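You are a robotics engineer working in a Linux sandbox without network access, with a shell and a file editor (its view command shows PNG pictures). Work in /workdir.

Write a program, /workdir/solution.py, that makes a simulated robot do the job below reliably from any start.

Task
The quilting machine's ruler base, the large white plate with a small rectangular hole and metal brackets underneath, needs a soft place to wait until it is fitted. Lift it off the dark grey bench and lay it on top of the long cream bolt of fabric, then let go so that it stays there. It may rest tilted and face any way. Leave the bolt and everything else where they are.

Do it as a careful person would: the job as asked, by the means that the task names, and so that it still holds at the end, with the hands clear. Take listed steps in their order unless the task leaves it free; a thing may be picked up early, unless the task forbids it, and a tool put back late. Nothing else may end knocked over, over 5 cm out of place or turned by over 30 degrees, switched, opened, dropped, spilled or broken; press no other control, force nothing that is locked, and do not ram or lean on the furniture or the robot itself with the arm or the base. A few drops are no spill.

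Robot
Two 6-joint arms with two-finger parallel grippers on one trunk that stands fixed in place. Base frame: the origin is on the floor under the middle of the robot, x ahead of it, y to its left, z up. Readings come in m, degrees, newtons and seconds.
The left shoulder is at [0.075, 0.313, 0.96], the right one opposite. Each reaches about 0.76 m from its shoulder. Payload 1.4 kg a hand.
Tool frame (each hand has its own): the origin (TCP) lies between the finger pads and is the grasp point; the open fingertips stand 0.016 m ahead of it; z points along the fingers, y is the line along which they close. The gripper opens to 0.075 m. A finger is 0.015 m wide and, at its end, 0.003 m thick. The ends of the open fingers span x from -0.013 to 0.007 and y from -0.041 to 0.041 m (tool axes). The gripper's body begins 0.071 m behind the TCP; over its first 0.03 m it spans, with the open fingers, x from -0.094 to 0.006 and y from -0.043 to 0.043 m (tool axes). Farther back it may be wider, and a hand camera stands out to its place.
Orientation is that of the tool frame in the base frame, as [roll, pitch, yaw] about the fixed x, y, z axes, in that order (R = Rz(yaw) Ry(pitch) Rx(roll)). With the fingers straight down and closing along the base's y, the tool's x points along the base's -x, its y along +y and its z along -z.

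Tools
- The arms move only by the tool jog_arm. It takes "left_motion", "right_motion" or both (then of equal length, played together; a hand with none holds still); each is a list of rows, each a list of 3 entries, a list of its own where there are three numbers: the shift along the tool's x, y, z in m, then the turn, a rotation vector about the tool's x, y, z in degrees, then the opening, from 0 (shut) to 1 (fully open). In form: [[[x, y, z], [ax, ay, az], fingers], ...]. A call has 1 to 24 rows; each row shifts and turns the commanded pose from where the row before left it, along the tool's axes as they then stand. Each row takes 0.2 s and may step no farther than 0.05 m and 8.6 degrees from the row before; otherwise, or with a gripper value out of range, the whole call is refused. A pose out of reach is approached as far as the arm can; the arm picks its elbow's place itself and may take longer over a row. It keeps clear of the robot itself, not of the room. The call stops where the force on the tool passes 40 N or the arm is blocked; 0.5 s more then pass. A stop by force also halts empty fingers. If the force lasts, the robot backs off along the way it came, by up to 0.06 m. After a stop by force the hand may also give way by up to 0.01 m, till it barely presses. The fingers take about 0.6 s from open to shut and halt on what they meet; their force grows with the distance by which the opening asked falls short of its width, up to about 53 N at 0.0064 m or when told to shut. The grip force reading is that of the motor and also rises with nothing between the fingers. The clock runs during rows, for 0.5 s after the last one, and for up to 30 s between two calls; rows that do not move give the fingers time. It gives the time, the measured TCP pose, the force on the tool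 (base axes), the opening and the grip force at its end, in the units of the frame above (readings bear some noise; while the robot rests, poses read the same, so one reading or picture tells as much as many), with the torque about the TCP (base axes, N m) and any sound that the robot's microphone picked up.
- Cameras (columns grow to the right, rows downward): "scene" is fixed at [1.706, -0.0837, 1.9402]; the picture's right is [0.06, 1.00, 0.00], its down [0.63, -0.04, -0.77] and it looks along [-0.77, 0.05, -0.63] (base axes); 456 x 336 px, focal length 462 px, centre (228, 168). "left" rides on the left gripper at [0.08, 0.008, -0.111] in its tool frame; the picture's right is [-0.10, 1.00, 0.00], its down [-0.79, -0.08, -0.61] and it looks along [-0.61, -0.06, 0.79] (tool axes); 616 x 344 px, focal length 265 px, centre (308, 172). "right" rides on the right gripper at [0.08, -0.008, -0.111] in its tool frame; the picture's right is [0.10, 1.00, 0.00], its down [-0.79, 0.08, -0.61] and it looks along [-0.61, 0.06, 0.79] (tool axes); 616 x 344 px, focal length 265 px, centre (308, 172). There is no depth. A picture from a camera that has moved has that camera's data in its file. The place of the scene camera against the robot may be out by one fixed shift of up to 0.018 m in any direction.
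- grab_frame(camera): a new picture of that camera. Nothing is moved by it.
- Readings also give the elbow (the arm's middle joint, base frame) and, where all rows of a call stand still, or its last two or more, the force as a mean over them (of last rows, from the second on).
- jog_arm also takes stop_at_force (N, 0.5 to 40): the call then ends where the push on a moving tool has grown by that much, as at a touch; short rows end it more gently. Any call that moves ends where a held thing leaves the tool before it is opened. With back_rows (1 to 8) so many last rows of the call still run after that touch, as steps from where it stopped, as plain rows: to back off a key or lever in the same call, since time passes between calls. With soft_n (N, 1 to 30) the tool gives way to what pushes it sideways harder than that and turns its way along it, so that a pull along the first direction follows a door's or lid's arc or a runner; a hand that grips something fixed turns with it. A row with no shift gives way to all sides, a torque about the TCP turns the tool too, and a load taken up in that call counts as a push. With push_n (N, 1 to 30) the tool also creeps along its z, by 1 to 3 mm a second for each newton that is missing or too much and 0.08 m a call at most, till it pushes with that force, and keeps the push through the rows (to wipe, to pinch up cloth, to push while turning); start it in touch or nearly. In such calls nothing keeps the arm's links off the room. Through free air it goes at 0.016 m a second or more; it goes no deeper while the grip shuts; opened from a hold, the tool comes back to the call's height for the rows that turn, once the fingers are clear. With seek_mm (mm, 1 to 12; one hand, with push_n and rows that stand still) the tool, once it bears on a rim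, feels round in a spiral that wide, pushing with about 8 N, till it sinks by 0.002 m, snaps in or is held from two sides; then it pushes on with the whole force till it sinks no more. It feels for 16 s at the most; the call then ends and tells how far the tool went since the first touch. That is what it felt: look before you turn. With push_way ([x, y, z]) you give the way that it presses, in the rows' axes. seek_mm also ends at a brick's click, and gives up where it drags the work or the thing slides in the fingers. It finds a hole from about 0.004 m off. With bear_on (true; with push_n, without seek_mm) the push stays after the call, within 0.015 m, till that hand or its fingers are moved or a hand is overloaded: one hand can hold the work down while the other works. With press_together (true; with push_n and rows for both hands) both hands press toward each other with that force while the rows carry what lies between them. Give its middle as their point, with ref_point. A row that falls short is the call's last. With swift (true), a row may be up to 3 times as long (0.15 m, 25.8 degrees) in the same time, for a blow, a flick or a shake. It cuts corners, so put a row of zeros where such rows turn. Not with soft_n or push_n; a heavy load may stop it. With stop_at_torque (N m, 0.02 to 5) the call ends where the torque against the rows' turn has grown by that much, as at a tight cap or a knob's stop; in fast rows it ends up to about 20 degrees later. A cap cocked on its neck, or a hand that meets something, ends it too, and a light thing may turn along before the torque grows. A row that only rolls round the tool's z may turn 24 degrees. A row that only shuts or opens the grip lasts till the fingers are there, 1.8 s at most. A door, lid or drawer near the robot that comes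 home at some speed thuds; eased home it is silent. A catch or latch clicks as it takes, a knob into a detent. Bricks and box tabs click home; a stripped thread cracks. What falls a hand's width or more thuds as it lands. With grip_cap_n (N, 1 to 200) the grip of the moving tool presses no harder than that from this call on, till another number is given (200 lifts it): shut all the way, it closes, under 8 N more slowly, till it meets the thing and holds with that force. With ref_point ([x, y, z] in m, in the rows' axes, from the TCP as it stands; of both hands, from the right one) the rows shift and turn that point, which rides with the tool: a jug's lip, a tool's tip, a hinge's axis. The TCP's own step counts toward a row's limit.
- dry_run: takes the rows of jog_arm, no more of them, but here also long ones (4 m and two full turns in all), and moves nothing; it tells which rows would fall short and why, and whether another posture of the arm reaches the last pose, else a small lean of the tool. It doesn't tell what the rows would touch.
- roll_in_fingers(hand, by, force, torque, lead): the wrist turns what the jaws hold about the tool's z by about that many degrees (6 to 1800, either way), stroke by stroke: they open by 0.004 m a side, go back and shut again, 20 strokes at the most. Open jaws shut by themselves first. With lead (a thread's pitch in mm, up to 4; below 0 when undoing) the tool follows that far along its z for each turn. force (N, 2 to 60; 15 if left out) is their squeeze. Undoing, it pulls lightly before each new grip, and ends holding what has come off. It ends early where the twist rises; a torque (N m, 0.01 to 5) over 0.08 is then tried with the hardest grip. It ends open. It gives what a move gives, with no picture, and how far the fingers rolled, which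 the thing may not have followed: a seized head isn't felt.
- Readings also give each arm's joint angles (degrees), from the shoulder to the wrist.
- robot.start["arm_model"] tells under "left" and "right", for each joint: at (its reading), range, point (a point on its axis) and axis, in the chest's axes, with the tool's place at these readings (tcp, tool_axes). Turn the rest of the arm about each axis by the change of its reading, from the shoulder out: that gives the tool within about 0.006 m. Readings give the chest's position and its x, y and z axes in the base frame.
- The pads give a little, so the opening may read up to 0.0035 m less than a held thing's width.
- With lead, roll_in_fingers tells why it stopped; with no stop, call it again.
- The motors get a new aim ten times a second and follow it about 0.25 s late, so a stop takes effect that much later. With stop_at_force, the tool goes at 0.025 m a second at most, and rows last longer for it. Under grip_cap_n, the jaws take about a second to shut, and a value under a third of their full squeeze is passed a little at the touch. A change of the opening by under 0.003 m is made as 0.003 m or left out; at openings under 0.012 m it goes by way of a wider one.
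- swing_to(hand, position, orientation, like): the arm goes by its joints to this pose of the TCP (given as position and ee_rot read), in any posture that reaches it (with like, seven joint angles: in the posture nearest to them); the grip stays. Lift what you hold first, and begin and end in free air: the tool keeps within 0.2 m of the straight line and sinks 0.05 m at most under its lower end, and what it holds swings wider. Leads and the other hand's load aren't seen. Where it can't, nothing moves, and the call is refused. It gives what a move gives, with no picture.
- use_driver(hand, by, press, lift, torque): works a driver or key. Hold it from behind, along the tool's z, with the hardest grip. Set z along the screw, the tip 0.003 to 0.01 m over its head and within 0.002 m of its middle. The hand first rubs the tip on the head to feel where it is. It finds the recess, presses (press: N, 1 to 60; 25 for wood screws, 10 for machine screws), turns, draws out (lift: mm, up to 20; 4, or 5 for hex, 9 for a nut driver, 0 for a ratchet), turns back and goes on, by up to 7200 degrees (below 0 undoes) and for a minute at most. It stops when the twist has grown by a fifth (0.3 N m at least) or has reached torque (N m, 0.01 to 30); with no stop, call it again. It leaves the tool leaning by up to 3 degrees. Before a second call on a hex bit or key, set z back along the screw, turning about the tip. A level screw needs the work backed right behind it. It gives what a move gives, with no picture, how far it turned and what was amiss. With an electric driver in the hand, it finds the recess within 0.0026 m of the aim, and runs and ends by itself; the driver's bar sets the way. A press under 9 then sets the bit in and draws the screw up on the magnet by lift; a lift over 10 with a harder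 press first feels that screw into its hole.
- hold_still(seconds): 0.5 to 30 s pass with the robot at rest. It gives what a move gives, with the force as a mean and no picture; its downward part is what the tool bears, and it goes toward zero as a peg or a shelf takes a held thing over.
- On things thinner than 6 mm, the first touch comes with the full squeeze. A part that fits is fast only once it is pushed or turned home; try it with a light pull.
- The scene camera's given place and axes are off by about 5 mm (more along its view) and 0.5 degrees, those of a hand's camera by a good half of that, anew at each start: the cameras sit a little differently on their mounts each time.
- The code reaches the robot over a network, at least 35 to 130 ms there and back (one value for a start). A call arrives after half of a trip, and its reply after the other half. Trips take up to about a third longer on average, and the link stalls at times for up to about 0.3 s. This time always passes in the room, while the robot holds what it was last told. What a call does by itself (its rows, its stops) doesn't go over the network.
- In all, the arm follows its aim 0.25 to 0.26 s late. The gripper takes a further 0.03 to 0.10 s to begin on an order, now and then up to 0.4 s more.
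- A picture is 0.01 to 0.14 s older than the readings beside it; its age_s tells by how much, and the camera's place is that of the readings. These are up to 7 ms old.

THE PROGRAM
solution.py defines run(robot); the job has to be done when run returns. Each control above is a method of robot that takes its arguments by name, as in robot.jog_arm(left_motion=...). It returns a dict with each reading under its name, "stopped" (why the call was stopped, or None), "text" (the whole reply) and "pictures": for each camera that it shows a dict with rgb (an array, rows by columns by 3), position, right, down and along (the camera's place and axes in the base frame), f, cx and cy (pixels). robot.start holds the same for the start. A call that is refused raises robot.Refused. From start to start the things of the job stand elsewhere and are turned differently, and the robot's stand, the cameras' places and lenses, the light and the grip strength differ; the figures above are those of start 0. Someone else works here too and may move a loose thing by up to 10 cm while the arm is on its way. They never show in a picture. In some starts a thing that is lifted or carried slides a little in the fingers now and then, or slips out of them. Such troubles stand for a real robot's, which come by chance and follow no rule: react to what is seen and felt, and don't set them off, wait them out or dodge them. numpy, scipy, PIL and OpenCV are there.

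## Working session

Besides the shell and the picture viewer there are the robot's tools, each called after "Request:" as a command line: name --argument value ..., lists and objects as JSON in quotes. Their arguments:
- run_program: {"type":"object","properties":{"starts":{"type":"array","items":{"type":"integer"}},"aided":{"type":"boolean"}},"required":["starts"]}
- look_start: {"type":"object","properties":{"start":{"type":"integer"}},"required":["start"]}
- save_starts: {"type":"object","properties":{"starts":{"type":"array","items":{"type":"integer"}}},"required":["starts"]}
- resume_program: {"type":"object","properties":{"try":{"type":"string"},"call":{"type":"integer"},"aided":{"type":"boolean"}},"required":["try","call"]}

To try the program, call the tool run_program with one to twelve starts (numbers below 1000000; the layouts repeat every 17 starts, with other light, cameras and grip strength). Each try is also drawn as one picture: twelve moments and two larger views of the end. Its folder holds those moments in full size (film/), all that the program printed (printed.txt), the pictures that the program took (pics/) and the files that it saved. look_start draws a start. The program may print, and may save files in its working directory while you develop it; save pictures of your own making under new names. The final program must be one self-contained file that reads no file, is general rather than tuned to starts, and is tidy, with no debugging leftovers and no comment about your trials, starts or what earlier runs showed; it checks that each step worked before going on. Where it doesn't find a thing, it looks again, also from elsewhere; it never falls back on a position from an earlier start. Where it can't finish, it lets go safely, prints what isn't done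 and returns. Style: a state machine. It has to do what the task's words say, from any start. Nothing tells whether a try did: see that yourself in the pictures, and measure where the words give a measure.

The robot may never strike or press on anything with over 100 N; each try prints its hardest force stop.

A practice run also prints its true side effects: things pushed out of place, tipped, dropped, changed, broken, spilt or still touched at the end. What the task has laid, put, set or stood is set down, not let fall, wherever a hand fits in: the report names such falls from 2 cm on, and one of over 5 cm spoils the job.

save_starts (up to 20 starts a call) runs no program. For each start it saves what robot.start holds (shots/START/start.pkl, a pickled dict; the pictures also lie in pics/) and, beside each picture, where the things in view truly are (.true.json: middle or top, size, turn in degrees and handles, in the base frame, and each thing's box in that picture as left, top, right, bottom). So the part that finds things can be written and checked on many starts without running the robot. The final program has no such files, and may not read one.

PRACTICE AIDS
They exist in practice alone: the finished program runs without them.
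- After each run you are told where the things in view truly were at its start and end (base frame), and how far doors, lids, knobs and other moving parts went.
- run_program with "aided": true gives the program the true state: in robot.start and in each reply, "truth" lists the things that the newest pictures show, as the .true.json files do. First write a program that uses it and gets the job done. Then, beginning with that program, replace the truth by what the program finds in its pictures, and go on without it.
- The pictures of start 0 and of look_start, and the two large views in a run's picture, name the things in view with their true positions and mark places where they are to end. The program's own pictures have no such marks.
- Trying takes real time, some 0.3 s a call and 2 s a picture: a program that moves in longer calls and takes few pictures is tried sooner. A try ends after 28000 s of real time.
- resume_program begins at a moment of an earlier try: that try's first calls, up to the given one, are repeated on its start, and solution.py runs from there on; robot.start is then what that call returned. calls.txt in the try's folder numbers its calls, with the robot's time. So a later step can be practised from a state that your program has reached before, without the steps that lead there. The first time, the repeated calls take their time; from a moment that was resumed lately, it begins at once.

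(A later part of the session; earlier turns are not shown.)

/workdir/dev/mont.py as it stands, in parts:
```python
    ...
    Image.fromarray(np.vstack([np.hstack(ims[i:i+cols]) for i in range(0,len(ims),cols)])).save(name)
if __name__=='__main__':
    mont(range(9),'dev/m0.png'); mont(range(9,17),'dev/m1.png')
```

```bash
cd /workdir; cat > dev/pnp0.py <<'E'
import pickle,json,numpy as np,cv2
from scipy.optimize import least_squares
from scipy.spatial.transform import Rotation as Rot
from scipy import ndimage as ni
np.set_printoptions(precision=4,suppress=True)
def proj(c,P):
    d=P-c['position'];z=d@c['along']
    return np.stack([c['cx']+c['f']*(d@c['right'])/z,c['cy']+c['f']*(d@c['down'])/z],-1)
def edgepts(g,A,B,n=30,w=4):
    t=np.linspace(.1,.9,n)[:,None];P=A+(B-A)*t;d=(B-A)/np.linalg.norm(B-A);nn=np.array([d[1],-d[0]])
    s=np.arange(-w,w+.01,.25)
    Q=P[:,None]+s[None,:,None]*nn
    v=ni.map_coordinates(g,[Q[...,1]-.5,Q[...,0]-.5],order=3)
    gr=np.abs(np.gradient(v,axis=1));k=gr.argmax(1)
    return P+s[k][:,None]*nn
for s in range(17):
    d=pickle.load(open(f'shots/{s}/start.pkl','rb'));c=d['pictures']['scene']
    th=json.load(open(f'shots/{s}/pics/000_scene.true.json'))['things'][0]
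    g=c['rgb'][...,2].astype(float)
    C=np.array(th['centre'])
    R0=Rot.from_euler('xz',[25,th['yaw']],degrees=True).as_matrix()
    x=np.r_[C+R0[:,2]*.04,Rot.from_matrix(R0).as_rotvec()]
    K=np.array([[1,1,0],[-1,1,0],[-1,-1,0],[1,-1,0.]])*[.175,.1425,0]
    for w in(10,6,3,2):
        uv=proj(c,K@Rot.from_rotvec(x[3:]).as_matrix().T+x[:3])
        E=[edgepts(g,uv[i],uv[(i+1)%4],w=w) for i in range(4)]
        def res(x):
            uv=proj(c,K@Rot.from_rotvec(x[3:]).as_matrix().T+x[:3]);r=[]
            for i in range(4):
                dd=uv[(i+1)%4]-uv[i];dd/=np.linalg.norm(dd);r.append((E[i]-uv[i])@[dd[1],-dd[0]])
            return np.concatenate(r)
        o=least_squares(res,x,loss='cauchy',f_scale=.5);x=o.x
    R=Rot.from_rotvec(x[3:])
    print(s,x[:3]-C,R.as_euler('xyz',degrees=True)-[0,0,th['yaw']],np.median(np.abs(o.fun)).round(2),(K@R.as_matrix().T+x[:3])[:,2])
E
python3 dev/pnp0.py
```

```text
0 [-0.0045 -0.0196  0.0385] [24.8921 -0.4407 -0.1119] 0.02 [1.0738 1.0711 0.9512 0.9538]
1 [-0.0073 -0.0181  0.0378] [25.5455 -0.5402 -0.1512] 0.0 [1.0749 1.0716 0.9487 0.952 ]
2 [ 0.0023 -0.0081  0.0313] [24.6427 -0.4784 -0.7105] 0.02 [1.0662 1.0633 0.9445 0.9474]
3 [-0.0157 -0.0118  0.0249] [25.2249 -0.6566 -0.1422] 0.01 [1.0617 1.0577 0.9362 0.9402]
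4 [ 0.0043 -0.0181  0.0358] [25.1972 -0.75   -0.1101] 0.18 [1.0728 1.0682 0.9469 0.9515]
5 [-0.0082 -0.0134  0.032 ] [25.4333 -0.3961 -0.6763] 0.01 [1.0684 1.066  0.9436 0.946 ]
6 [ 0.0063 -0.0057  0.04  ] [25.3818 -1.0742 -0.7867] 0.23 [1.0784 1.0718 0.9497 0.9562]
7 [-0.0125 -0.0174  0.0445] [25.1563 -0.1948 -0.3492] 0.23 [1.0797 1.0785 0.9574 0.9586]
8 [ 0.0127 -0.0156  0.0431] [25.2566 -0.4936 -0.2147] 0.02 [1.0794 1.0764 0.9548 0.9578]
9 [-0.0122 -0.008   0.0411] [24.1511 -0.4913 -0.7736] 0.2 [1.0749 1.0719 0.9553 0.9583]
10 [ 0.0105 -0.0179  0.0379] [25.2057 -0.7442  0.1311] 0.01 [1.0748 1.0703 0.9489 0.9535]
11 [ 0.0053 -0.0235  0.0374] [25.4829 -0.1384 -0.4351] 0.24 [1.0731 1.0723 0.9497 0.9505]
12 [-0.0031 -0.032   0.0212] [24.7846 -0.9274  0.171 ] 0.01 [1.0577 1.0521 0.9326 0.9383]
13 [-0.0009 -0.0169  0.0336] [24.5223 -0.7234  0.8435] 0.01 [1.0689 1.0645 0.9462 0.9506]
14 [ 0.0111 -0.0208  0.0387] [25.1767 -0.405  -0.352 ] 0.02 [1.0746 1.0721 0.9509 0.9534]
15 [-0.0063 -0.0146  0.0347] [25.0919 -1.022  -0.1789] 0.01 [1.0723 1.066  0.9452 0.9514]
16 [-0.0024 -0.0337  0.0407] [24.4821 -0.245  -0.3479] 0.0 [1.0745 1.073  0.9549 0.9564]
```

```bash
cd /workdir; cat > dev/base.py <<'E'
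import numpy as np, cv2, pickle
from scipy.spatial.transform import Rotation as Rot
from PIL import Image
np.set_printoptions(precision=4,suppress=True,linewidth=200)
def rot(ax,deg): return Rot.from_euler(ax,deg,degrees=True).as_matrix()
def pose(R,p):
    T=np.eye(4);T[:3,:3]=R;T[:3,3]=p;return T
def shift(x,y,z): return pose(np.eye(3),[x,y,z])
R0=np.array([[0,0,1],[0,1,0],[-1,0,0.]])
LO=np.array([-148,-88,2,-88,2,-118.]);HI=np.array([173,118,175,88,178,118.])
SG={'left':-1,'right':1}
FA=np.hypot(.245,.06);FB=np.degrees(np.arctan2(.06,.245))
def fk(h,q):
    s=SG[h];B=np.array([.06,-.3*s,.96]);R=rot('z',s*q[0]);p=B+R@[.02,0,0]
    R=R@rot('y',q[1]);e=p+R@[0,0,.264];R=R@rot('y',q[2]-90);w=e+R@[.245,0,.06]
    R=R@rot('y',q[3]);c=w+R@[.074,0,0];R=R@rot('z',-s*(q[4]-90))@rot('x',s*q[5])@R0
    return pose(R,c+R@[.044,0,.1663]),np.array([p,e,w,c])
def ik(h,T):
    s=SG[h];R=T[:3,:3];c=T[:3,3]-R@[.044,0,.1663]-[.06,-.3*s,.96]
    a1=np.degrees(np.arctan2(c[1],c[0]));M=rot('z',-a1)@R@R0.T
    pit,a6,a7=Rot.from_matrix(M).as_euler('YZX',degrees=True)
    r=np.hypot(c[0],c[1])-.02-.074*np.cos(np.radians(pit));z=c[2]+.074*np.sin(np.radians(pit))
    d=np.hypot(r,z);cb=(d*d+.264**2-FA**2)/(2*d*.264);ce=(d*d-.264**2-FA**2)/(2*FA*.264)
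    if abs(ce)>1: return None
    q2=np.degrees(np.arctan2(r,z)-np.arccos(cb));q4=np.degrees(np.arccos(ce))+FB
    q5=(pit-(q2+q4-90)+180)%360-180
    return np.array([s*a1,q2,q4,q5,90-s*a6,s*a7])
def margin(q): return -99 if q is None else min((q-LO).min(),(HI-q).min())
def tcp(r,h): return pose(rot('xyz',r[h+'_ee_rot']),r[h+'_position'])
def q6(r,h): return np.delete(r[h+'_joint angles'],2)
class Arm:
    def __init__(s,robot,h):
        s.robot=robot;s.h=h;s.r=robot.start;s.cmd=tcp(s.r,h);s.g=1.0
    def rows(s,Ts,step=.04,turn=7.):
        out=[];A=s.cmd
        for B in Ts:
            D=np.linalg.inv(A)@B;rv=Rot.from_matrix(D[:3,:3]).as_rotvec()
            n=max(1,int(np.ceil(max(np.linalg.norm(D[:3,3])/step,np.degrees(np.linalg.norm(rv))/turn))))
            Q=np.eye(3)
            for i in range(n):
                out.append([(Q.T@D[:3,3]/n).tolist(),(np.degrees(rv)/n).tolist(),s.g]);Q=Q@Rot.from_rotvec(rv/n).as_matrix()
            A=B
        return out
    def go(s,Ts,step=.04,turn=7.,**kw):
        rows=s.rows(Ts,step,turn)
        for i in range(0,len(rows),24):
            s.r=s.robot.jog_arm(**{s.h+'_motion':rows[i:i+24]},**kw)
            if s.r['stopped']: print('STOP',s.r['stopped']);s.cmd=tcp(s.r,s.h);s.show();return s.r
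        s.cmd=Ts[-1];s.show();return s.r
    def goj(s,T,**kw):
        a=ik(s.h,s.cmd);b=ik(s.h,T);n=int(np.abs(a-b).max()/4)+2
        return s.go([fk(s.h,a+(b-a)*t)[0] for t in np.linspace(0,1,n)[1:]],**kw)
    def grip(s,g,n=3,**kw):
        s.g=g;s.r=s.robot.jog_arm(**{s.h+'_motion':[[[0,0,0],[0,0,0],g]]*n},**kw);s.show();return s.r
    def show(s):
        T=tcp(s.r,s.h);h=s.h
        print('t',s.r['time_s'],'p',T[:3,3],'err',T[:3,3]-s.cmd[:3,3],np.degrees(Rot.from_matrix(T[:3,:3]@s.cmd[:3,:3].T).as_rotvec()).round(1),'q',q6(s.r,h),'F',s.r[h+'_wrist_force'],'M',s.r[h+'_wrist_torque'],'w',s.r[h+'_width'],s.r[h+'_finger_force'],list((s.r.get('pictures') or {}).keys()))
def thing(r,name):
    t=r['truth'];t=t['things'] if isinstance(t,dict) else t
    return next((x for x in t if x['name']==name),None)
def grasp_pose(P,pt,heading,side):
    z=np.array([np.cos(np.radians(heading)),np.sin(np.radians(heading)),0]);y=np.array([0,0,side*1.]);x=np.cross(y,z)
    return P@pose(np.stack([x,y,z],1),pt)
E
cat > dev/t1.py <<'E'
import sys;sys.path.insert(0,'dev')
from base import *
d=pickle.load(open('shots/0/start.pkl','rb'))
for h in('left','right'):
    print(tcp(d,h)-fk(h,q6(d,h))[0],ik(h,tcp(d,h)),q6(d,h))
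P=pose(rot('xyz',[25.2,-.5,3]),[.528,.245,1.0115])
for name,pt,hd in(('high',[0,.1,-.004],-90),('high-60',[-.03,.1,-.004],-60),('near',[-.13,0,-.004],0),('corner',[-.13,.1,-.004],-40),('nearR',[-.13,0,-.004],30)):
  for side in(1,-1):
    for h in('left','right'):
      G=grasp_pose(P,pt,hd,side)
      print(name,side,h,ik(h,G),ik(h,G@shift(0,0,-.09)))
E
python3 dev/t1.py
```

```text
[[-0.     -0.0019 -0.0003 -0.0003]
 [-0.0019  0.     -0.0016 -0.0002]
 [ 0.0003 -0.0016 -0.     -0.0001]
 [ 0.      0.      0.      0.    ]] [-40.7548   4.8966  86.4208  87.4568  89.7408 -40.5463] [-40.7   4.9  86.4  87.4  89.8 -40.6]
[[ 0.      0.0017  0.0015 -0.0001]
 [ 0.0017 -0.      0.0001  0.    ]
 [-0.0016  0.0001 -0.      0.0005]
 [ 0.      0.      0.      0.    ]] [-36.2527   1.3448  90.7312  87.6537  90.5449 -35.8546] [-36.2   1.4  90.8  87.6  90.6 -35.9]
high 1 left None None
high 1 right None None
high -1 left None None
high -1 right None None
high-60 1 left [ -24.5163    7.9649  108.1743   37.4779   23.999  -165.1918] [-38.9443  15.0242  90.5207  82.6683  21.6006 157.4833]
high-60 1 right None None
high-60 -1 left [-25.7605  26.8574  78.5708  50.7517  23.471   12.0088] [-37.2317  35.5106  56.3041  92.0758  21.4199 -17.8708]
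high-60 -1 right None None
near 1 left [  31.9135    5.4528  168.3101  -84.3726  124.912  -115.549 ] [  53.2969   -9.0385  182.1978  -84.0604  146.2937 -115.9496]
near 1 right [ 70.4714  53.579   81.7002 -46.584  157.4661 113.9948] [ 80.1589  48.692   91.9534 -52.894  167.1494 113.0076]
near -1 left [  9.7092 -21.2356 171.4103 -60.6873 102.7088  64.6872] [ 22.8982 -79.0146 179.999  -11.5402 115.8972  64.5572]
near -1 right [ 73.4363  71.5127  37.1632 -20.1688 160.4301 -66.2067] [ 81.9642  62.2678  55.9508 -30.829  168.9531 -67.362 ]
corner 1 left [ -26.9062  -29.6445  150.3652   -0.9524   32.5307 -135.8814] [-53.2977 -25.1934 134.1152  61.8499  15.6935 169.4425]
corner 1 right None None
corner -1 left [-33.834  -10.826  129.9982   7.2617  26.7153  36.4634] [-52.3125  -7.446  115.1214  59.6744  15.8806  -7.0015]
corner -1 right None None
nearR 1 left [  38.3526   39.2232  146.7578 -128.2022  155.5793 -141.7846] [  56.3528   54.3168  136.2649 -177.4881  166.9193  171.4955]
nearR 1 right [ 62.3128  53.5578  96.3048 -74.7351 120.813  104.188 ] [ 68.8214  48.1365 117.4797 -91.6579 127.087  102.0979]
nearR -1 left [  32.0839   22.0024  167.0187 -125.2665  150.1002   44.9225] [ 57.2734  46.3052 156.4349 166.4375 167.0972 -12.5234]
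nearR -1 right [ 70.4027  56.5056  81.0894 -63.9797 128.6053 -78.4612] [ 77.4661  49.2008 103.2371 -80.7183 135.3497 -81.2904]
```

```bash
cd /workdir; cat > dev/t1.py <<'E'
import sys;sys.path.insert(0,'dev')
from base import *
P=pose(rot('xyz',[25.2,-.5,3]),[.528,.245,1.0115])
G=grasp_pose(P,[-.128,.105,-.004],-40,-1)
for d in (0,.05,.1,.13):
  for up in (0,.05,.1,.2):
    print(d,up,ik('left',shift(0,0,up)@G@shift(0,0,-d)))
for hd in (-60,-50):
  G=grasp_pose(P,[-.06,.22,-.06],hd,-1);print(G[:3,3],ik('left',G))
  G=grasp_pose(P,[-.12,.22,-.06],hd,-1);print(G[:3,3],ik('left',G))
E
python3 dev/t1.py
cat > /tmp/body.py <<'E'
def run(robot):
    L=Arm(robot,'left');L.show()
    print(robot.start.keys()); print(robot.start['truth'])
    P=pose(rot('xyz',[25.2,-.5,3]),[.528,.245,1.0115])
    G=grasp_pose(P,[-.128,.105,-.004],-40,-1)
    pre=G@shift(0,0,-.11)
    L.go([shift(0,0,.12)@L.cmd])
    print(L.r['text'])
    L.goj(shift(0,0,.15)@pre)
    robot.grab_frame(camera='left');robot.grab_frame(camera='scene')
    L.go([shift(0,0,.06)@pre])
    robot.grab_frame(camera='left')
    L.go([pre])
    robot.grab_frame(camera='left');robot.grab_frame(camera='scene')
    L.go([shift(0,0,-.045)@pre])
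    robot.grab_frame(camera='left');robot.grab_frame(camera='scene')
    L.go([pre])
    L.go([G],step=.02)
    robot.grab_frame(camera='left');robot.grab_frame(camera='scene')
    L.grip(0,5)
    robot.grab_frame(camera='left')
    for k in range(4):
        L.go([shift(0,0,.025)@L.cmd],step=.01)
        r=robot.grab_frame(camera='scene');print(thing(r,'ruler base'))
    robot.grab_frame(camera='left')
    r=robot.hold_still(seconds=3);print(r['text'])
    r=robot.grab_frame(camera='scene');print(thing(r,'ruler base'))
    L.go([G],step=.01)
    L.grip(1,5)
    L.go([pre],step=.02)
E
cat dev/base.py /tmp/body.py > solution.py
```

```text
0 0 [-34.4271  -9.9425 128.6087   8.4809  26.2403  35.6667]
0 0.05 [-34.4271 -11.7403 118.529   20.3583  26.2403  35.6667]
0 0.1 [-34.4271 -11.2395 106.7453  31.6413  26.2403  35.6667]
0 0.2 [-34.4271  -3.6831  75.9697  54.8605  26.2403  35.6667]
0.05 0 [-44.231  -10.898  122.7759  32.0426  19.2901  17.5318]
0.05 0.05 [-44.231  -11.3609 111.7588  43.5226  19.2901  17.5318]
0.05 0.1 [-44.231   -9.6707  98.88    54.7111  19.2901  17.5318]
0.05 0.2 [-44.231    0.9819  63.5088  79.4298  19.2901  17.5318]
0.1 0 [-54.7706  -4.1448 110.7058  69.4499  15.5238 -15.9969]
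0.1 0.05 [-54.7706  -3.6003  98.8096  80.8016  15.5238 -15.9969]
0.1 0.1 [-54.7706  -0.8461  84.4268  92.4301  15.5238 -15.9969]
0.1 0.2 [-54.7706  17.0235  34.8161 124.1713  15.5238 -15.9969]
0.13 0 [-61.1768   2.2507 103.4228  92.7629  16.3459 -39.2939]
0.13 0.05 [-61.1768   2.9754  91.2619 104.199   16.3459 -39.2939]
0.13 0.1 [-61.1768   6.0757  76.0839 116.2767  16.3459 -39.2939]
0.13 0.2 None
[0.456  0.4661 1.0504] None
[0.3961 0.463  1.0498] [-47.7038  44.551   50.6963 112.7326  24.3673 -43.9437]
[0.456  0.4661 1.0504] [-43.8873  36.6249  63.1116  74.1434  18.807  -10.7537]
[0.3961 0.463  1.0498] [-49.6136  30.7655  72.6875  87.1924  19.0357 -28.4621]
```

```bash
cd /workdir; cat > dev/t1.py <<'E'
import sys;sys.path.insert(0,'dev')
from base import *
for c in([.528,.245],[.578,.295],[.578,.195],[.528,.2]):
 P=pose(rot('xyz',[25.2,-.5,3]),[*c,1.0115])
 for h in('left','right'):
  for side in(1,-1):
   out=[]
   for hd in range(-100,60,10):
    z=np.array([np.cos(np.radians(hd)),np.sin(np.radians(hd))])
    t=min(.175/max(abs(z[0]),1e-9),.1425/max(abs(z[1]),1e-9))
    G=grasp_pose(P,[*(-z*(t-.045)),-.004],hd,side)
    m=[margin(ik(h,G@shift(0,0,-d))) for d in(0,.04,.085)]
    if min(m)>-5: out.append((hd,int(min(m))))
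   print(c,h,side,out)
E
python3 dev/t1.py
```

```text
[0.528, 0.245] left 1 [(-20, 0)]
[0.528, 0.245] left -1 [(-50, 14), (-40, 13), (-30, 17), (-20, 13), (-10, 2)]
[0.528, 0.245] right 1 [(0, 4), (10, 9), (20, -4)]
[0.528, 0.245] right -1 [(0, 9), (10, 19), (20, 8)]
[0.578, 0.295] left 1 [(-20, -2), (-10, -3), (0, -4)]
[0.578, 0.295] left -1 [(-50, 8), (-40, 13), (-30, 18), (-20, 21), (-10, 7), (0, -2)]
[0.578, 0.295] right 1 [(0, 3), (10, 9), (20, 7)]
[0.578, 0.295] right -1 [(20, 21), (30, 4)]
[0.578, 0.195] left 1 [(-30, -2), (-20, 4), (-10, 2), (0, 2)]
[0.578, 0.195] left -1 [(-60, 20), (-50, 20), (-40, 21), (-30, 28), (-20, 14), (-10, 5), (0, 1)]
[0.578, 0.195] right 1 [(0, 3), (10, 8)]
[0.578, 0.195] right -1 [(0, 15), (10, 24), (20, 6)]
[0.528, 0.2] left 1 [(-20, 2), (-10, -3), (0, 1)]
[0.528, 0.2] left -1 [(-60, 12), (-50, 17), (-40, 15), (-30, 23), (-20, 11), (-10, 2), (0, -4)]
[0.528, 0.2] right 1 [(0, 3), (10, 5)]
[0.528, 0.2] right -1 [(0, 10), (10, 20), (20, 2)]
```

```bash
cd /workdir; cat > /tmp/body.py <<'E'
def run(robot):
    L=Arm(robot,'left');L.show()
    print(robot.start.keys()); print(robot.start['truth'])
    P=pose(rot('xyz',[25.2,-.5,3]),[.528,.245,1.0115])
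    G=grasp_pose(P,[-.13,.105,-.004],-35,-1)
    pre=G@shift(0,0,-.10)
    L.go([shift(0,0,.12)@L.cmd])
    print(L.r['text'])
    L.goj(shift(0,0,.12)@pre)
    robot.grab_frame(camera='left');robot.grab_frame(camera='scene')
    L.go([shift(0,0,.06)@pre])
    robot.grab_frame(camera='left')
    L.go([pre])
    robot.grab_frame(camera='left');robot.grab_frame(camera='scene')
    L.go([shift(0,0,-.05)@pre])
    robot.grab_frame(camera='left');robot.grab_frame(camera='scene')
    L.go([pre])
    L.go([G],step=.02)
    robot.grab_frame(camera='left');robot.grab_frame(camera='scene')
    L.grip(0,5)
    robot.grab_frame(camera='left')
    for k in range(4):
        L.go([shift(0,0,.025)@L.cmd],step=.01)
        r=robot.grab_frame(camera='scene');print(thing(r,'ruler base'))
    robot.grab_frame(camera='left')
    r=robot.hold_still(seconds=3);print(r['text'])
    r=robot.grab_frame(camera='scene');print(thing(r,'ruler base'))
    L.go([G],step=.01)
    L.grip(1,5)
    L.go([pre],step=.02)
E
cat dev/base.py /tmp/body.py > solution.py
```

```text
(no output)
```

Request:
run_program --starts '[2]' --aided true

```text
start 2: the program ran to its end; ended at 29 s after 32 calls; force stops 1, the hardest at 40 N; side effects: none; picture: runs/002_start2/film.png
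truly, at the start (base frame, m): ruler base middle [0.528, 0.263, 0.974], turned 3.0 degrees; fabric bolt middle [0.622, -0.188, 0.967], turned -18.0 degrees; clamp bracket middle [0.478, 0.29, 1.001], slid to 0.0 (shut -0.002, open 0.0); left bench drawer middle [0.525, 0.474, 0.847], slid to 0.0 (shut 0.0, open 0.34); hex key middle [0.65, 0.45, 0.947], turned -80.0 degrees
truly, at the end (base frame, m): ruler base middle [0.49, 0.256, 0.974], turned 9.0 degrees; fabric bolt middle [0.622, -0.188, 0.967], turned -18.0 degrees; clamp bracket middle [0.437, 0.278, 1.001], slid to -0.0 (shut -0.002, open 0.0); knurled clamp knob middle [0.432, 0.292, 0.959], turned to 0.0 degrees (shut 0.0, open 1584.0); left bench drawer middle [0.525, 0.474, 0.847], slid to 0.0 (shut 0.0, open 0.34); hex key middle [0.65, 0.45, 0.947], turned -80.0 degrees; terry wiping pad middle [0.65, 0.59, 0.956]
truly, parts that move: clamp bracket slides from -2 (shut) to 0 (open) mm: 0 at the start, 0 to 0 on the way, -0 at the end; left bench drawer slides from 0 (shut) to 340 (open) mm: 0 at the start, 0 to 0 on the way, 0 at the end; knurled clamp knob turns from 0 (shut) to 1584 (open) degrees: 0 at the start, 0 to 0 on the way, 0 at the end
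0.35, 0.285, 0.085], 'yaw': 3.0, 'tilt': 25, 'foot_top_z': [0.873, 1.076]}
t 16.5 p [0.3332 0.3672 0.9882] err [ 0.0002 -0.0003 -0.0034] [-0.3  0.2  0.1] q [-49.  -12.2 142.9  10.3  20.   21.7] F [0.4, -3.0, -2.9] M [0.04, -0.03, 0.03] w 0.0 39.5 []
{'name': 'ruler base', 'centre': [0.528, 0.263, 0.974], 'size': [0.35, 0.285, 0.085], 'yaw': 3.0, 'tilt': 25, 'foot_top_z': [0.873, 1.076]}
t 17.8 p [0.3324 0.3673 1.0125] err [-0.0006 -0.0002 -0.0041] [-0.4  0.5  0.1] q [-49.  -14.8 138.6  17.7  20.   21.4] F [1.0, -1.4, -2.4] M [0.07, -0.02, 0.0] w 0.0 39.5 []
{'name': 'ruler base', 'centre': [0.528, 0.263, 0.974], 'size': [0.35, 0.285, 0.085], 'yaw': 3.0, 'tilt': 25, 'foot_top_z': [0.873, 1.076]}
t 19.1 p [0.3339 0.3683 1.0371] err [ 0.0009  0.0008 -0.0045] [-0.3  0.4  0.1] q [-49.  -16.2 133.8  23.8  20.   21.4] F [0.4, -0.3, -3.2] M [0.07, 0.0, -0.01] w 0.0 38.7 []
{'name': 'ruler base', 'centre': [0.528, 0.263, 0.974], 'size': [0.35, 0.285, 0.085], 'yaw': 3.0, 'tilt': 25, 'foot_top_z': [0.873, 1.076]}
time_s: 23.0
left_position: [0.334, 0.3684, 1.0373]
left_ee_rot: [-106.3, 18.2, -123.5]
left_wrist_force: [1.1, 0.1, -1.6]
left_mean force: [0.61, -0.27, -1.93]
left_wrist_torque: [0.03, 0.02, 0.03]
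left_width: 0.0
left_finger_force: 39.3
left_joint angles: [-49.0, -16.2, 0.0, 133.8, 23.8, 20.0, 21.4]
left_elbow: [0.0251, 0.26, 1.2141]
right_position: [0.2367, -0.4637, 1.0349]
right_ee_rot: [-179.3, 0.0, 179.8]
right_wrist_force: [0.4, 0.0, 0.0]
right_mean force: [0.16, 0.03, 0.11]
right_wrist_torque: [0.02, 0.0, 0.0]
right_width: 0.0749
right_finger_force: 0.0
right_joint angles: [-36.2, 1.3, 0.0, 90.7, 87.5, 90.6, -36.1]
right_elbow: [0.0808, -0.3149, 1.2241]
chest position: [-0.0001, -0.0001, 0.9601]
chest axes: [[1.0, 0.0, 0.0], [0.0, 1.0, 0.0], [0.0, 0.0, 1.0]]
stops so far: 1, the hardest at 40 N
{'name': 'ruler base', 'centre': [0.528, 0.263, 0.974], 'size': [0.35, 0.285, 0.085], 'yaw': 3.0, 'tilt': 25, 'foot_top_z': [0.873, 1.076]}
t 25.1 p [0.3901 0.3373 1.0467] err [-0.0027  0.0025 -0.0048] [-0.3  1.2  0.4] q [-35.1 -14.1 135.   -0.1  29.3  42. ] F [-3.8, 1.7, -0.7] M [-0.04, -0.03, -0.06] w 0.0 39.1 []
t 27.1 p [0.391  0.3385 1.0394] err [-0.0018  0.0037 -0.0121] [-0.6  2.7  1.3] q [-35.  -13.5 135.3   0.6  30.6  41.9] F [-2.2, 1.5, -2.4] M [-0.03, -0.05, -0.07] w 0.0742 0.0 []
t 28.8 p [0.3072 0.3818 1.0738] err [-0.0008 -0.0005 -0.0014] [0.7 0.4 0.4] q [-56.2 -13.9 121.1  54.   15.3  -2.4] F [1.3, -3.6, -1.8] M [0.07, 0.1, 0.03] w 0.0745 0.0 []
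```

```bash
cd /workdir; ls runs/002_start2 runs/002_start2/*/; cut -c1-260 runs/002_start2/printed.txt | grep -E '^t |STOP|dict'; cat runs/002_start2/calls.txt | cut -c1-150 | head -40
```

```text
runs/002_start2:
calls.txt
film
film.png
pics
printed.txt
solution.py

runs/002_start2/film/:
00_0s.png
01_5s.png
02_5s.png
03_8s.png
04_9s.png
05_12s.png
06_17s.png
07_18s.png
08_19s.png
09_23s.png
10_29s.png
11_29s.png

runs/002_start2/pics/:
000_left.json
000_left.png
000_right.json
000_right.png
000_scene.json
000_scene.png
004_left.json
004_left.png
005_scene.json
005_scene.png
007_left.json
007_left.png
009_left.json
009_left.png
010_scene.json
010_scene.png
012_left.json
012_left.png
013_scene.json
013_scene.png
016_left.json
016_left.png
017_scene.json
017_scene.png
019_left.json
019_left.png
021_scene.json
021_scene.png
023_scene.json
023_scene.png
025_scene.json
025_scene.png
027_scene.json
027_scene.png
028_left.json
028_left.png
030_scene.json
030_scene.png
t 0.0 p [0.2492 0.4836 1.0363] err [0. 0. 0.] [0. 0. 0.] q [-38.3   5.3  85.9  87.3  89.8 -38. ] F [-0.3, -0.3, 0.2] M [-0.02, 0.01, 0.02] w 0.0749 0.1 ['scene', 'right', 'left']
dict_keys(['stopped', 'text', 'time_s', 'left_position', 'left_ee_rot', 'left_wrist_force', 'left_wrist_torque', 'left_width', 'left_finger_force', 'left_joint angles', 'left_elbow', 'right_position', 'right_ee_rot', 'right_wrist_force', 'right_wrist_torque', 
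t 0.8 p [0.2487 0.4829 1.0368] err [-0.0005 -0.0007 -0.1195] [-0.1  0.2 -0. ] q [-38.3   5.3  85.8  87.5  89.8 -38. ] F [-1.8, -0.9, -2.4] M [0.02, -0.04, 0.01] w 0.0749 0.0 []
t 5.2 p [0.3117 0.3854 1.0796] err [ 0.0037  0.0031 -0.1156] [0.3 0.4 0.3] q [-55.8 -12.6 119.1  54.   15.   -1.4] F [0.8, 1.8, 0.1] M [-0.01, 0.02, -0.02] w 0.0749 0.1 []
t 6.5 p [0.3119 0.385  1.0206] err [ 0.0039  0.0027 -0.1146] [ 1.  -0.1  0.2] q [-55.7 -10.9 131.4  38.8  15.1  -1. ] F [-0.9, 1.0, 2.6] M [0.02, 0.09, 0.05] w 0.0749 0.1 []
t 7.6 p [0.3104 0.3836 0.962 ] err [ 0.0024  0.0013 -0.1132] [ 0.7 -0.   0.2] q [-55.9  -4.8 141.   24.   15.   -1.5] F [-0.4, -0.6, 1.7] M [-0.05, 0.05, 0.03] w 0.0749 0.1 []
t 8.9 p [0.3115 0.385  0.9119] err [ 0.0035  0.0027 -0.1133] [ 1.1 -0.2  0.2] q [-55.8   4.5 146.4   8.9  15.   -1.6] F [-0.6, 0.7, 1.9] M [0.02, 0.06, -0.02] w 0.0749 0.1 []
t 10.1 p [0.3075 0.3807 0.9558] err [-0.0005 -0.0016 -0.1194] [-0.4  0.9  0.2] q [-56.   -4.  141.8  24.2  15.   -2. ] F [2.0, -1.2, -4.0] M [0.04, 0.06, 0.07] w 0.0749 0.0 []
STOP stopped in row 4 (left hand): the force on the tool passed its limit at 40 N (the readings are from after the stop); the commanded pose is now the measured one
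t 11.4 p [0.3333 0.3653 0.9457] err [0. 0. 0.] [0. 0. 0.] q [-48.7  -4.5 148.4  -2.1  18.8  19.6] F [-1.5, -0.4, -1.0] M [-0.08, -0.01, -0.1] w 0.0749 0.0 []
t 13.6 p [0.3321 0.3711 0.931 ] err [-0.0012  0.0058 -0.0147] [-0.3  4.1  3.1] q [-49.2  -3.4 149.1  -1.9  22.5  20.6] F [-1.5, 4.4, 0.9] M [-0.66, -0.17, -0.27] w 0.0284 50.8 []
STOP stopped in row 3 (left hand): the held thing left the tool; the commanded pose is now the measured one
t 15.1 p [0.333  0.3675 0.9666] err [0. 0. 0.] [0. 0. 0.] q [-49.   -9.1 146.1   3.9  19.9  21.4] F [-1.5, 0.6, -0.6] M [-0.02, 0.13, 0.1] w 0.0 38.9 []
t 16.5 p [0.3332 0.3672 0.9882] err [ 0.0002 -0.0003 -0.0034] [-0.3  0.2  0.1] q [-49.  -12.2 142.9  10.3  20.   21.7] F [0.4, -3.0, -2.9] M [0.04, -0.03, 0.03] w 0.0 39.5 []
t 17.8 p [0.3324 0.3673 1.0125] err [-0.0006 -0.0002 -0.0041] [-0.4  0.5  0.1] q [-49.  -14.8 138.6  17.7  20.   21.4] F [1.0, -1.4, -2.4] M [0.07, -0.02, 0.0] w 0.0 39.5 []
t 19.1 p [0.3339 0.3683 1.0371] err [ 0.0009  0.0008 -0.0045] [-0.3  0.4  0.1] q [-49.  -16.2 133.8  23.8  20.   21.4] F [0.4, -0.3, -3.2] M [0.07, 0.0, -0.01] w 0.0 38.7 []
t 25.1 p [0.3901 0.3373 1.0467] err [-0.0027  0.0025 -0.0048] [-0.3  1.2  0.4] q [-35.1 -14.1 135.   -0.1  29.3  42. ] F [-3.8, 1.7, -0.7] M [-0.04, -0.03, -0.06] w 0.0 39.1 []
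t 27.1 p [0.391  0.3385 1.0394] err [-0.0018  0.0037 -0.0121] [-0.6  2.7  1.3] q [-35.  -13.5 135.3   0.6  30.6  41.9] F [-2.2, 1.5, -2.4] M [-0.03, -0.05, -0.07] w 0.0742 0.0 []
t 28.8 p [0.3072 0.3818 1.0738] err [-0.0008 -0.0005 -0.0014] [0.7 0.4 0.4] q [-56.2 -13.9 121.1  54.   15.3  -2.4] F [1.3, -3.6, -1.8] M [0.07, 0.1, 0.03] w 0.0745 0.0 []
1 0.8 s jog_arm
2 5.2 s jog_arm
3 5.4 s grab_frame
4 5.5 s grab_frame
5 6.5 s jog_arm
6 6.6 s grab_frame
7 7.6 s jog_arm
8 7.8 s grab_frame
9 7.9 s grab_frame
10 8.9 s jog_arm
11 9.0 s grab_frame
12 9.1 s grab_frame
13 10.1 s jog_arm
14 11.4 s jog_arm
15 11.5 s grab_frame
16 11.6 s grab_frame
17 13.6 s jog_arm
18 13.7 s grab_frame
19 15.1 s jog_arm
20 15.2 s grab_frame
21 16.5 s jog_arm
22 16.6 s grab_frame
23 17.8 s jog_arm
24 17.9 s grab_frame
25 19.1 s jog_arm
26 19.2 s grab_frame
27 19.3 s grab_frame
28 23.0 s hold_still
29 23.1 s grab_frame
30 25.1 s jog_arm
31 27.1 s jog_arm
32 28.8 s jog_arm
```

View /workdir/runs/002_start2/film.png

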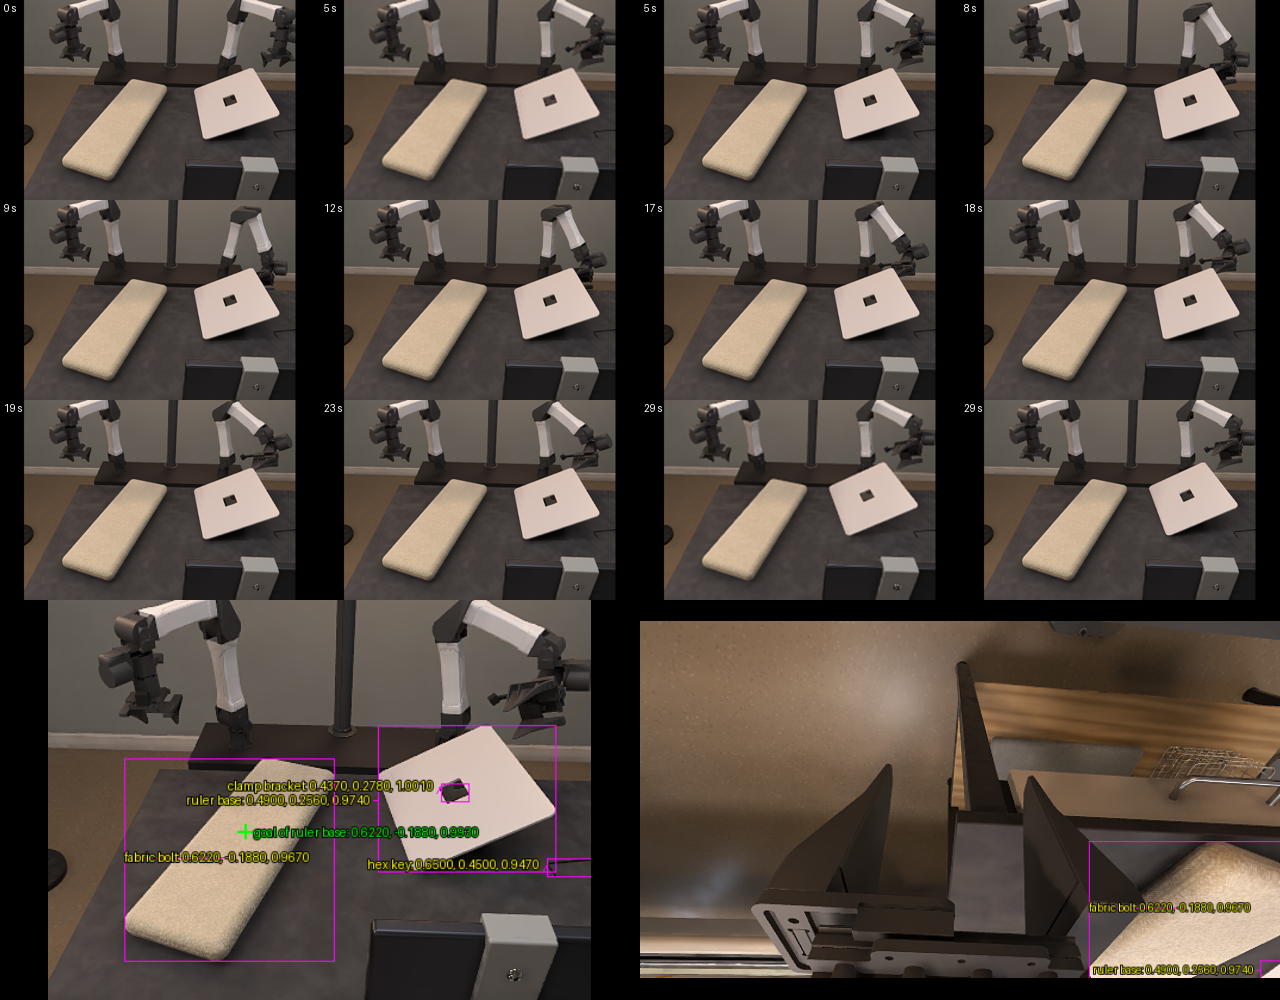

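```bash
cd /workdir; sed -n 4,30p runs/002_start2/printed.txt | cut -c1-400; cat > dev/sheet.py <<'E'
import sys,glob,numpy as np,cv2
from PIL import Image
def sheet(files,name,cols=3,w=616,h=344):
    ims=[]
    for f in files:
        im=np.array(Image.open(f).convert('RGB'));s=min(w/im.shape[1],h/im.shape[0])
        im=cv2.resize(im,None,fx=s,fy=s,interpolation=cv2.INTER_CUBIC if s>1 else cv2.INTER_AREA)[:h,:w]
        o=np.zeros((h,w,3),np.uint8);o[:im.shape[0],:im.shape[1]]=im
        cv2.putText(o,f.replace('runs/','').replace('pics/','')[:-4],(5,15),0,0.5,(255,255,0),1);ims.append(o)
    while len(ims)%cols: ims.append(np.zeros_like(ims[0]))
    Image.fromarray(np.vstack([np.hstack(ims[i:i+cols]) for i in range(0,len(ims),cols)])).save(name)
if __name__=='__main__':
    sheet(sys.argv[3:],sys.argv[1],int(sys.argv[2]))
E
python3 dev/sheet.py dev/s.png 2 runs/002_start2/pics/0{04,07,09,28}_left.png
```

```text
t 0.8 p [0.2487 0.4829 1.0368] err [-0.0005 -0.0007 -0.1195] [-0.1  0.2 -0. ] q [-38.3   5.3  85.8  87.5  89.8 -38. ] F [-1.8, -0.9, -2.4] M [0.02, -0.04, 0.01] w 0.0749 0.0 []
time_s: 0.8
left_position: [0.2487, 0.4829, 1.0368]
left_ee_rot: [179.3, 1.1, -179.7]
left_wrist_force: [-1.8, -0.9, -2.4]
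left_wrist_torque: [0.02, -0.04, 0.01]
left_width: 0.0749
left_finger_force: 0.0
left_joint angles: [-38.3, 5.3, 0.0, 85.8, 87.5, 89.8, -38.0]
left_elbow: [0.0952, 0.3282, 1.2231]
left hand out of reach, approached as far as the arm can: row 1 (row 1: joint 4 at its end (1 is at the shoulder); short by 0.036 m and 0.0 degrees)
right_position: [0.2367, -0.4637, 1.0349]
right_ee_rot: [-179.3, 0.0, 179.8]
right_wrist_force: [-0.5, 0.3, -0.1]
right_wrist_torque: [0.01, -0.01, -0.01]
right_width: 0.0749
right_finger_force: 0.0
right_joint angles: [-36.2, 1.3, 0.0, 90.7, 87.5, 90.6, -36.1]
right_elbow: [0.0808, -0.3149, 1.2241]
left joints allow a turn about the tool's z of: [80.0, -170.0]
chest position: [-0.0001, -0.0001, 0.9601]
chest axes: [[1.0, 0.0, 0.0], [0.0, 1.0, 0.0], [0.0, 0.0, 1.0]]
t 5.2 p [0.3117 0.3854 1.0796] err [ 0.0037  0.0031 -0.1156] [0.3 0.4 0.3] q [-55.8 -12.6 119.1  54.   15.   -1.4] F [0.8, 1.8, 0.1] M [-0.01, 0.02, -0.02] w 0.0749 0.1 []
t 6.5 p [0.3119 0.385  1.0206] err [ 0.0039  0.0027 -0.1146] [ 1.  -0.1  0.2] q [-55.7 -10.9 131.4  38.8  15.1  -1. ] F [-0.9, 1.0, 2.6] M [0.02, 0.09, 0.05] w 0.0749 0.1 []
t 7.6 p [0.3104 0.3836 0.962 ] err [ 0.0024  0.0013 -0.1132] [ 0.7 -0.   0.2] q [-55.9  -4.8 141.   24.   15.   -1.5] F [-0.4, -0.6, 1.7] M [-0.05, 0.05, 0.03] w 0.0749 0.1 []
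t 8.9 p [0.3115 0.385  0.9119] err [ 0.0035  0.0027 -0.1133] [ 1.1 -0.2  0.2] q [-55.8   4.5 146.4   8.9  15.   -1.6] F [-0.6, 0.7, 1.9] M [0.02, 0.06, -0.02] w 0.0749 0.1 []
t 10.1 p [0.3075 0.3807 0.9558] err [-0.0005 -0.0016 -0.1194] [-0.4  0.9  0.2] q [-56.   -4.  141.8  24.2  15.   -2. ] F [2.0, -1.2, -4.0] M [0.04, 0.06, 0.07] w 0.0749 0.0 []
```

View /workdir/dev/s.png

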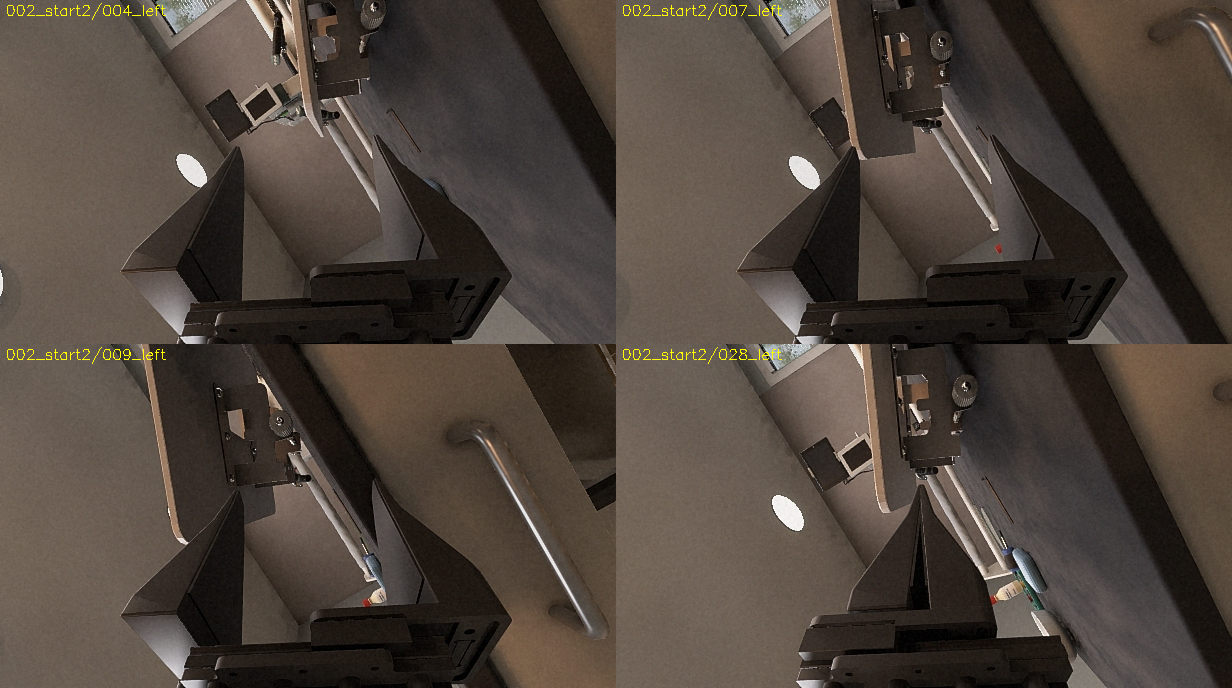

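```bash
cd /workdir; python3 - <<'E'
s=open('dev/base.py').read()
s=s.replace("            if s.r['stopped']: print('STOP',s.r['stopped']);","            if 'out of reach' in s.r['text']: print([l for l in s.r['text'].split('\\n') if 'reach' in l]);s.cmd=tcp(s.r,s.h);s.show();raise SystemExit\n            if s.r['stopped']: print('STOP',s.r['stopped']);")
open('dev/base.py','w').write(s)
E
cat > /tmp/body.py <<'E'
def run(robot):
    L=Arm(robot,'left');L.show()
    P=pose(rot('xyz',[25.2,-.5,3]),[.528,.245,1.0115])
    G=grasp_pose(P,[-.128,.104,-.004],-35,-1)
    pre=G@shift(0,0,-.10)
    q=ik('left',L.cmd)
    L.goj(fk('left',q+[0,-12,-5,-20,0,0])[0])
    L.goj(shift(0,0,.08)@pre)
    robot.grab_frame(camera='left');robot.grab_frame(camera='scene')
    L.go([pre])
    robot.grab_frame(camera='left')
    L.go([G],step=.02)
    robot.grab_frame(camera='left');robot.grab_frame(camera='scene')
    L.grip(0,5)
    robot.grab_frame(camera='left')
    for k in range(4):
        L.go([shift(0,0,.025)@L.cmd],step=.01)
        r=robot.grab_frame(camera='scene');print(thing(r,'ruler base'))
    robot.grab_frame(camera='left')
    r=robot.hold_still(seconds=3);print(r['left_mean force'])
    r=robot.grab_frame(camera='scene');print(thing(r,'ruler base'))
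    L.go([G],step=.01)
    L.grip(1,5)
    L.go([pre],step=.02)
E
cat dev/base.py /tmp/body.py > solution.py
```

```text
(no output)
```

Request:
run_program --starts '[2]' --aided true

```text
start 2: the program ran to its end; ended at 29 s after 25 calls; force stops 0; side effects: none; picture: runs/003_start2/film.png
truly, at the start (base frame, m): ruler base middle [0.528, 0.263, 0.974], turned 3.0 degrees; fabric bolt middle [0.622, -0.188, 0.967], turned -18.0 degrees; clamp bracket middle [0.478, 0.29, 1.001], slid to 0.0 (shut -0.002, open 0.0); left bench drawer middle [0.525, 0.474, 0.847], slid to 0.0 (shut 0.0, open 0.34); hex key middle [0.65, 0.45, 0.947], turned -80.0 degrees
truly, at the end (base frame, m): ruler base middle [0.533, 0.271, 0.974], turned 4.0 degrees; fabric bolt middle [0.622, -0.188, 0.967], turned -18.0 degrees; clamp bracket middle [0.482, 0.297, 1.001], slid to 0.0 (shut -0.002, open 0.0); knurled clamp knob middle [0.479, 0.312, 0.958], turned to 0.0 degrees (shut 0.0, open 1584.0); hex key middle [0.65, 0.45, 0.947], turned -80.0 degrees; terry wiping pad middle [0.65, 0.59, 0.956]
truly, parts that move: clamp bracket slides from -2 (shut) to 0 (open) mm: 0 at the start, 0 to 0 on the way, 0 at the end; left bench drawer slides from 0 (shut) to 340 (open) mm: 0 at the start, 0 to 0 on the way, 0 at the end; knurled clamp knob turns from 0 (shut) to 1584 (open) degrees: 0 at the start, 0 to 0 on the way, 0 at the end
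] w 0.0749 0.1 []
t 8.7 p [0.3123 0.3836 1.0726] err [ 0.0022  0.0021 -0.0021] [0.3 0.4 0.2] q [-55.5 -13.1 121.2  51.3  15.2  -0.2] F [0.5, 3.6, 2.6] M [-0.03, 0.07, 0.0] w 0.0749 0.1 []
t 10.5 p [0.3921 0.3337 1.0529] err [-0.0027 -0.0003  0.0019] [ 0.5 -0.1 -0.3] q [-34.3 -14.5 134.6  -0.9  29.4  42.2] F [-2.5, 1.4, 3.1] M [0.0, 0.07, -0.06] w 0.0749 0.1 []
t 12.9 p [0.3933 0.3352 1.0478] err [-0.0015  0.0012 -0.0032] [-1.   1.5  0.8] q [-34.3 -14.  135.2  -1.3  30.2  43.9] F [-0.8, 1.4, -0.3] M [0.02, 0.2, 0.0] w 0.0058 50.6 []
t 14.2 p [0.3918 0.3357 1.0535] err [-0.003   0.0017 -0.0225] [-1.1  3.6  1.2] q [-34.3 -14.4 132.4   5.   31.2  42.4] F [1.8, -0.9, -8.0] M [0.04, -0.18, -0.01] w 0.0058 51.2 []
{'name': 'ruler base', 'centre': [0.525, 0.261, 0.976], 'size': [0.35, 0.285, 0.085], 'yaw': 3.0, 'tilt': 25, 'foot_top_z': [0.873, 1.078]}
t 15.6 p [0.3905 0.3356 1.0669] err [-0.0043  0.0016 -0.0341] [-2.3  6.8  2.3] q [-34.2 -14.9 127.7  13.6  32.6  42.3] F [-0.7, -2.2, -9.7] M [0.13, 0.24, -0.2] w 0.0058 51.3 []
{'name': 'ruler base', 'centre': [0.521, 0.262, 0.983], 'size': [0.35, 0.285, 0.085], 'yaw': 4.0, 'tilt': 25, 'foot_top_z': [0.872, 1.093]}
t 16.9 p [0.3898 0.3368 1.0825] err [-0.005   0.0028 -0.0435] [-2.5  9.2  3.3] q [-34.  -15.1 122.8  21.1  34.2  42. ] F [-1.8, -1.1, -12.4] M [0.29, 0.56, -0.3] w 0.0058 50.8 []
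{'name': 'ruler base', 'centre': [0.517, 0.267, 0.991], 'size': [0.35, 0.285, 0.085], 'yaw': 5.0, 'tilt': 25, 'foot_top_z': [0.872, 1.11]}
t 18.2 p [0.3906 0.3393 1.103 ] err [-0.0042  0.0053 -0.048 ] [-1.8 10.1  4.4] q [-34.  -15.2 117.3  27.2  35.7  41.6] F [-3.0, -2.3, -11.1] M [0.35, 0.72, -0.24] w 0.0065 50.5 []
{'name': 'ruler base', 'centre': [0.514, 0.276, 1.003], 'size': [0.35, 0.285, 0.085], 'yaw': 7.0, 'tilt': 28, 'foot_top_z': [0.873, 1.133]}
[-2.79, -2.37, -10.64]
{'name': 'ruler base', 'centre': [0.514, 0.276, 1.003], 'size': [0.35, 0.285, 0.085], 'yaw': 7.0, 'tilt': 28, 'foot_top_z': [0.873, 1.134]}
t 24.8 p [0.3963 0.3394 1.0489] err [ 0.0015  0.0054 -0.0021] [-0.4  2.   3. ] q [-34.3 -14.5 134.8  -1.   32.5  44.6] F [0.0, 3.8, 3.3] M [-0.11, 0.42, 0.23] w 0.0058 50.9 []
t 27.0 p [0.3943 0.3351 1.0515] err [-0.0005  0.0011  0.0005] [0.3 0.4 0.8] q [-34.2 -14.5 134.9  -1.6  30.5  43.2] F [-2.0, -0.1, -0.2] M [-0.02, 0.04, 0.02] w 0.0749 0.1 []
t 28.8 p [0.3103 0.3806 1.0735] err [ 0.0002 -0.0009 -0.0012] [0.1 0.4 0.3] q [-55.5 -14.1 121.8  51.2  15.1   0.4] F [1.7, -6.5, -3.0] M [0.08, 0.04, 0.06] w 0.0749 0.1 []
```

```bash
cd /workdir; ls runs/003_start2/pics/*.png | xargs -n1 basename | tr '\n' ' '; python3 dev/sheet.py dev/s.png 3 $(ls runs/003_start2/pics/*_left.png | tail -n +2) $(ls runs/003_start2/pics/*_scene.png | tail -1)
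```

```text
000_left.png 000_right.png 000_scene.png 004_left.png 005_scene.png 007_left.png 009_left.png 010_scene.png 012_left.png 014_scene.png 016_scene.png 018_scene.png 020_scene.png 021_left.png 023_scene.png 
```

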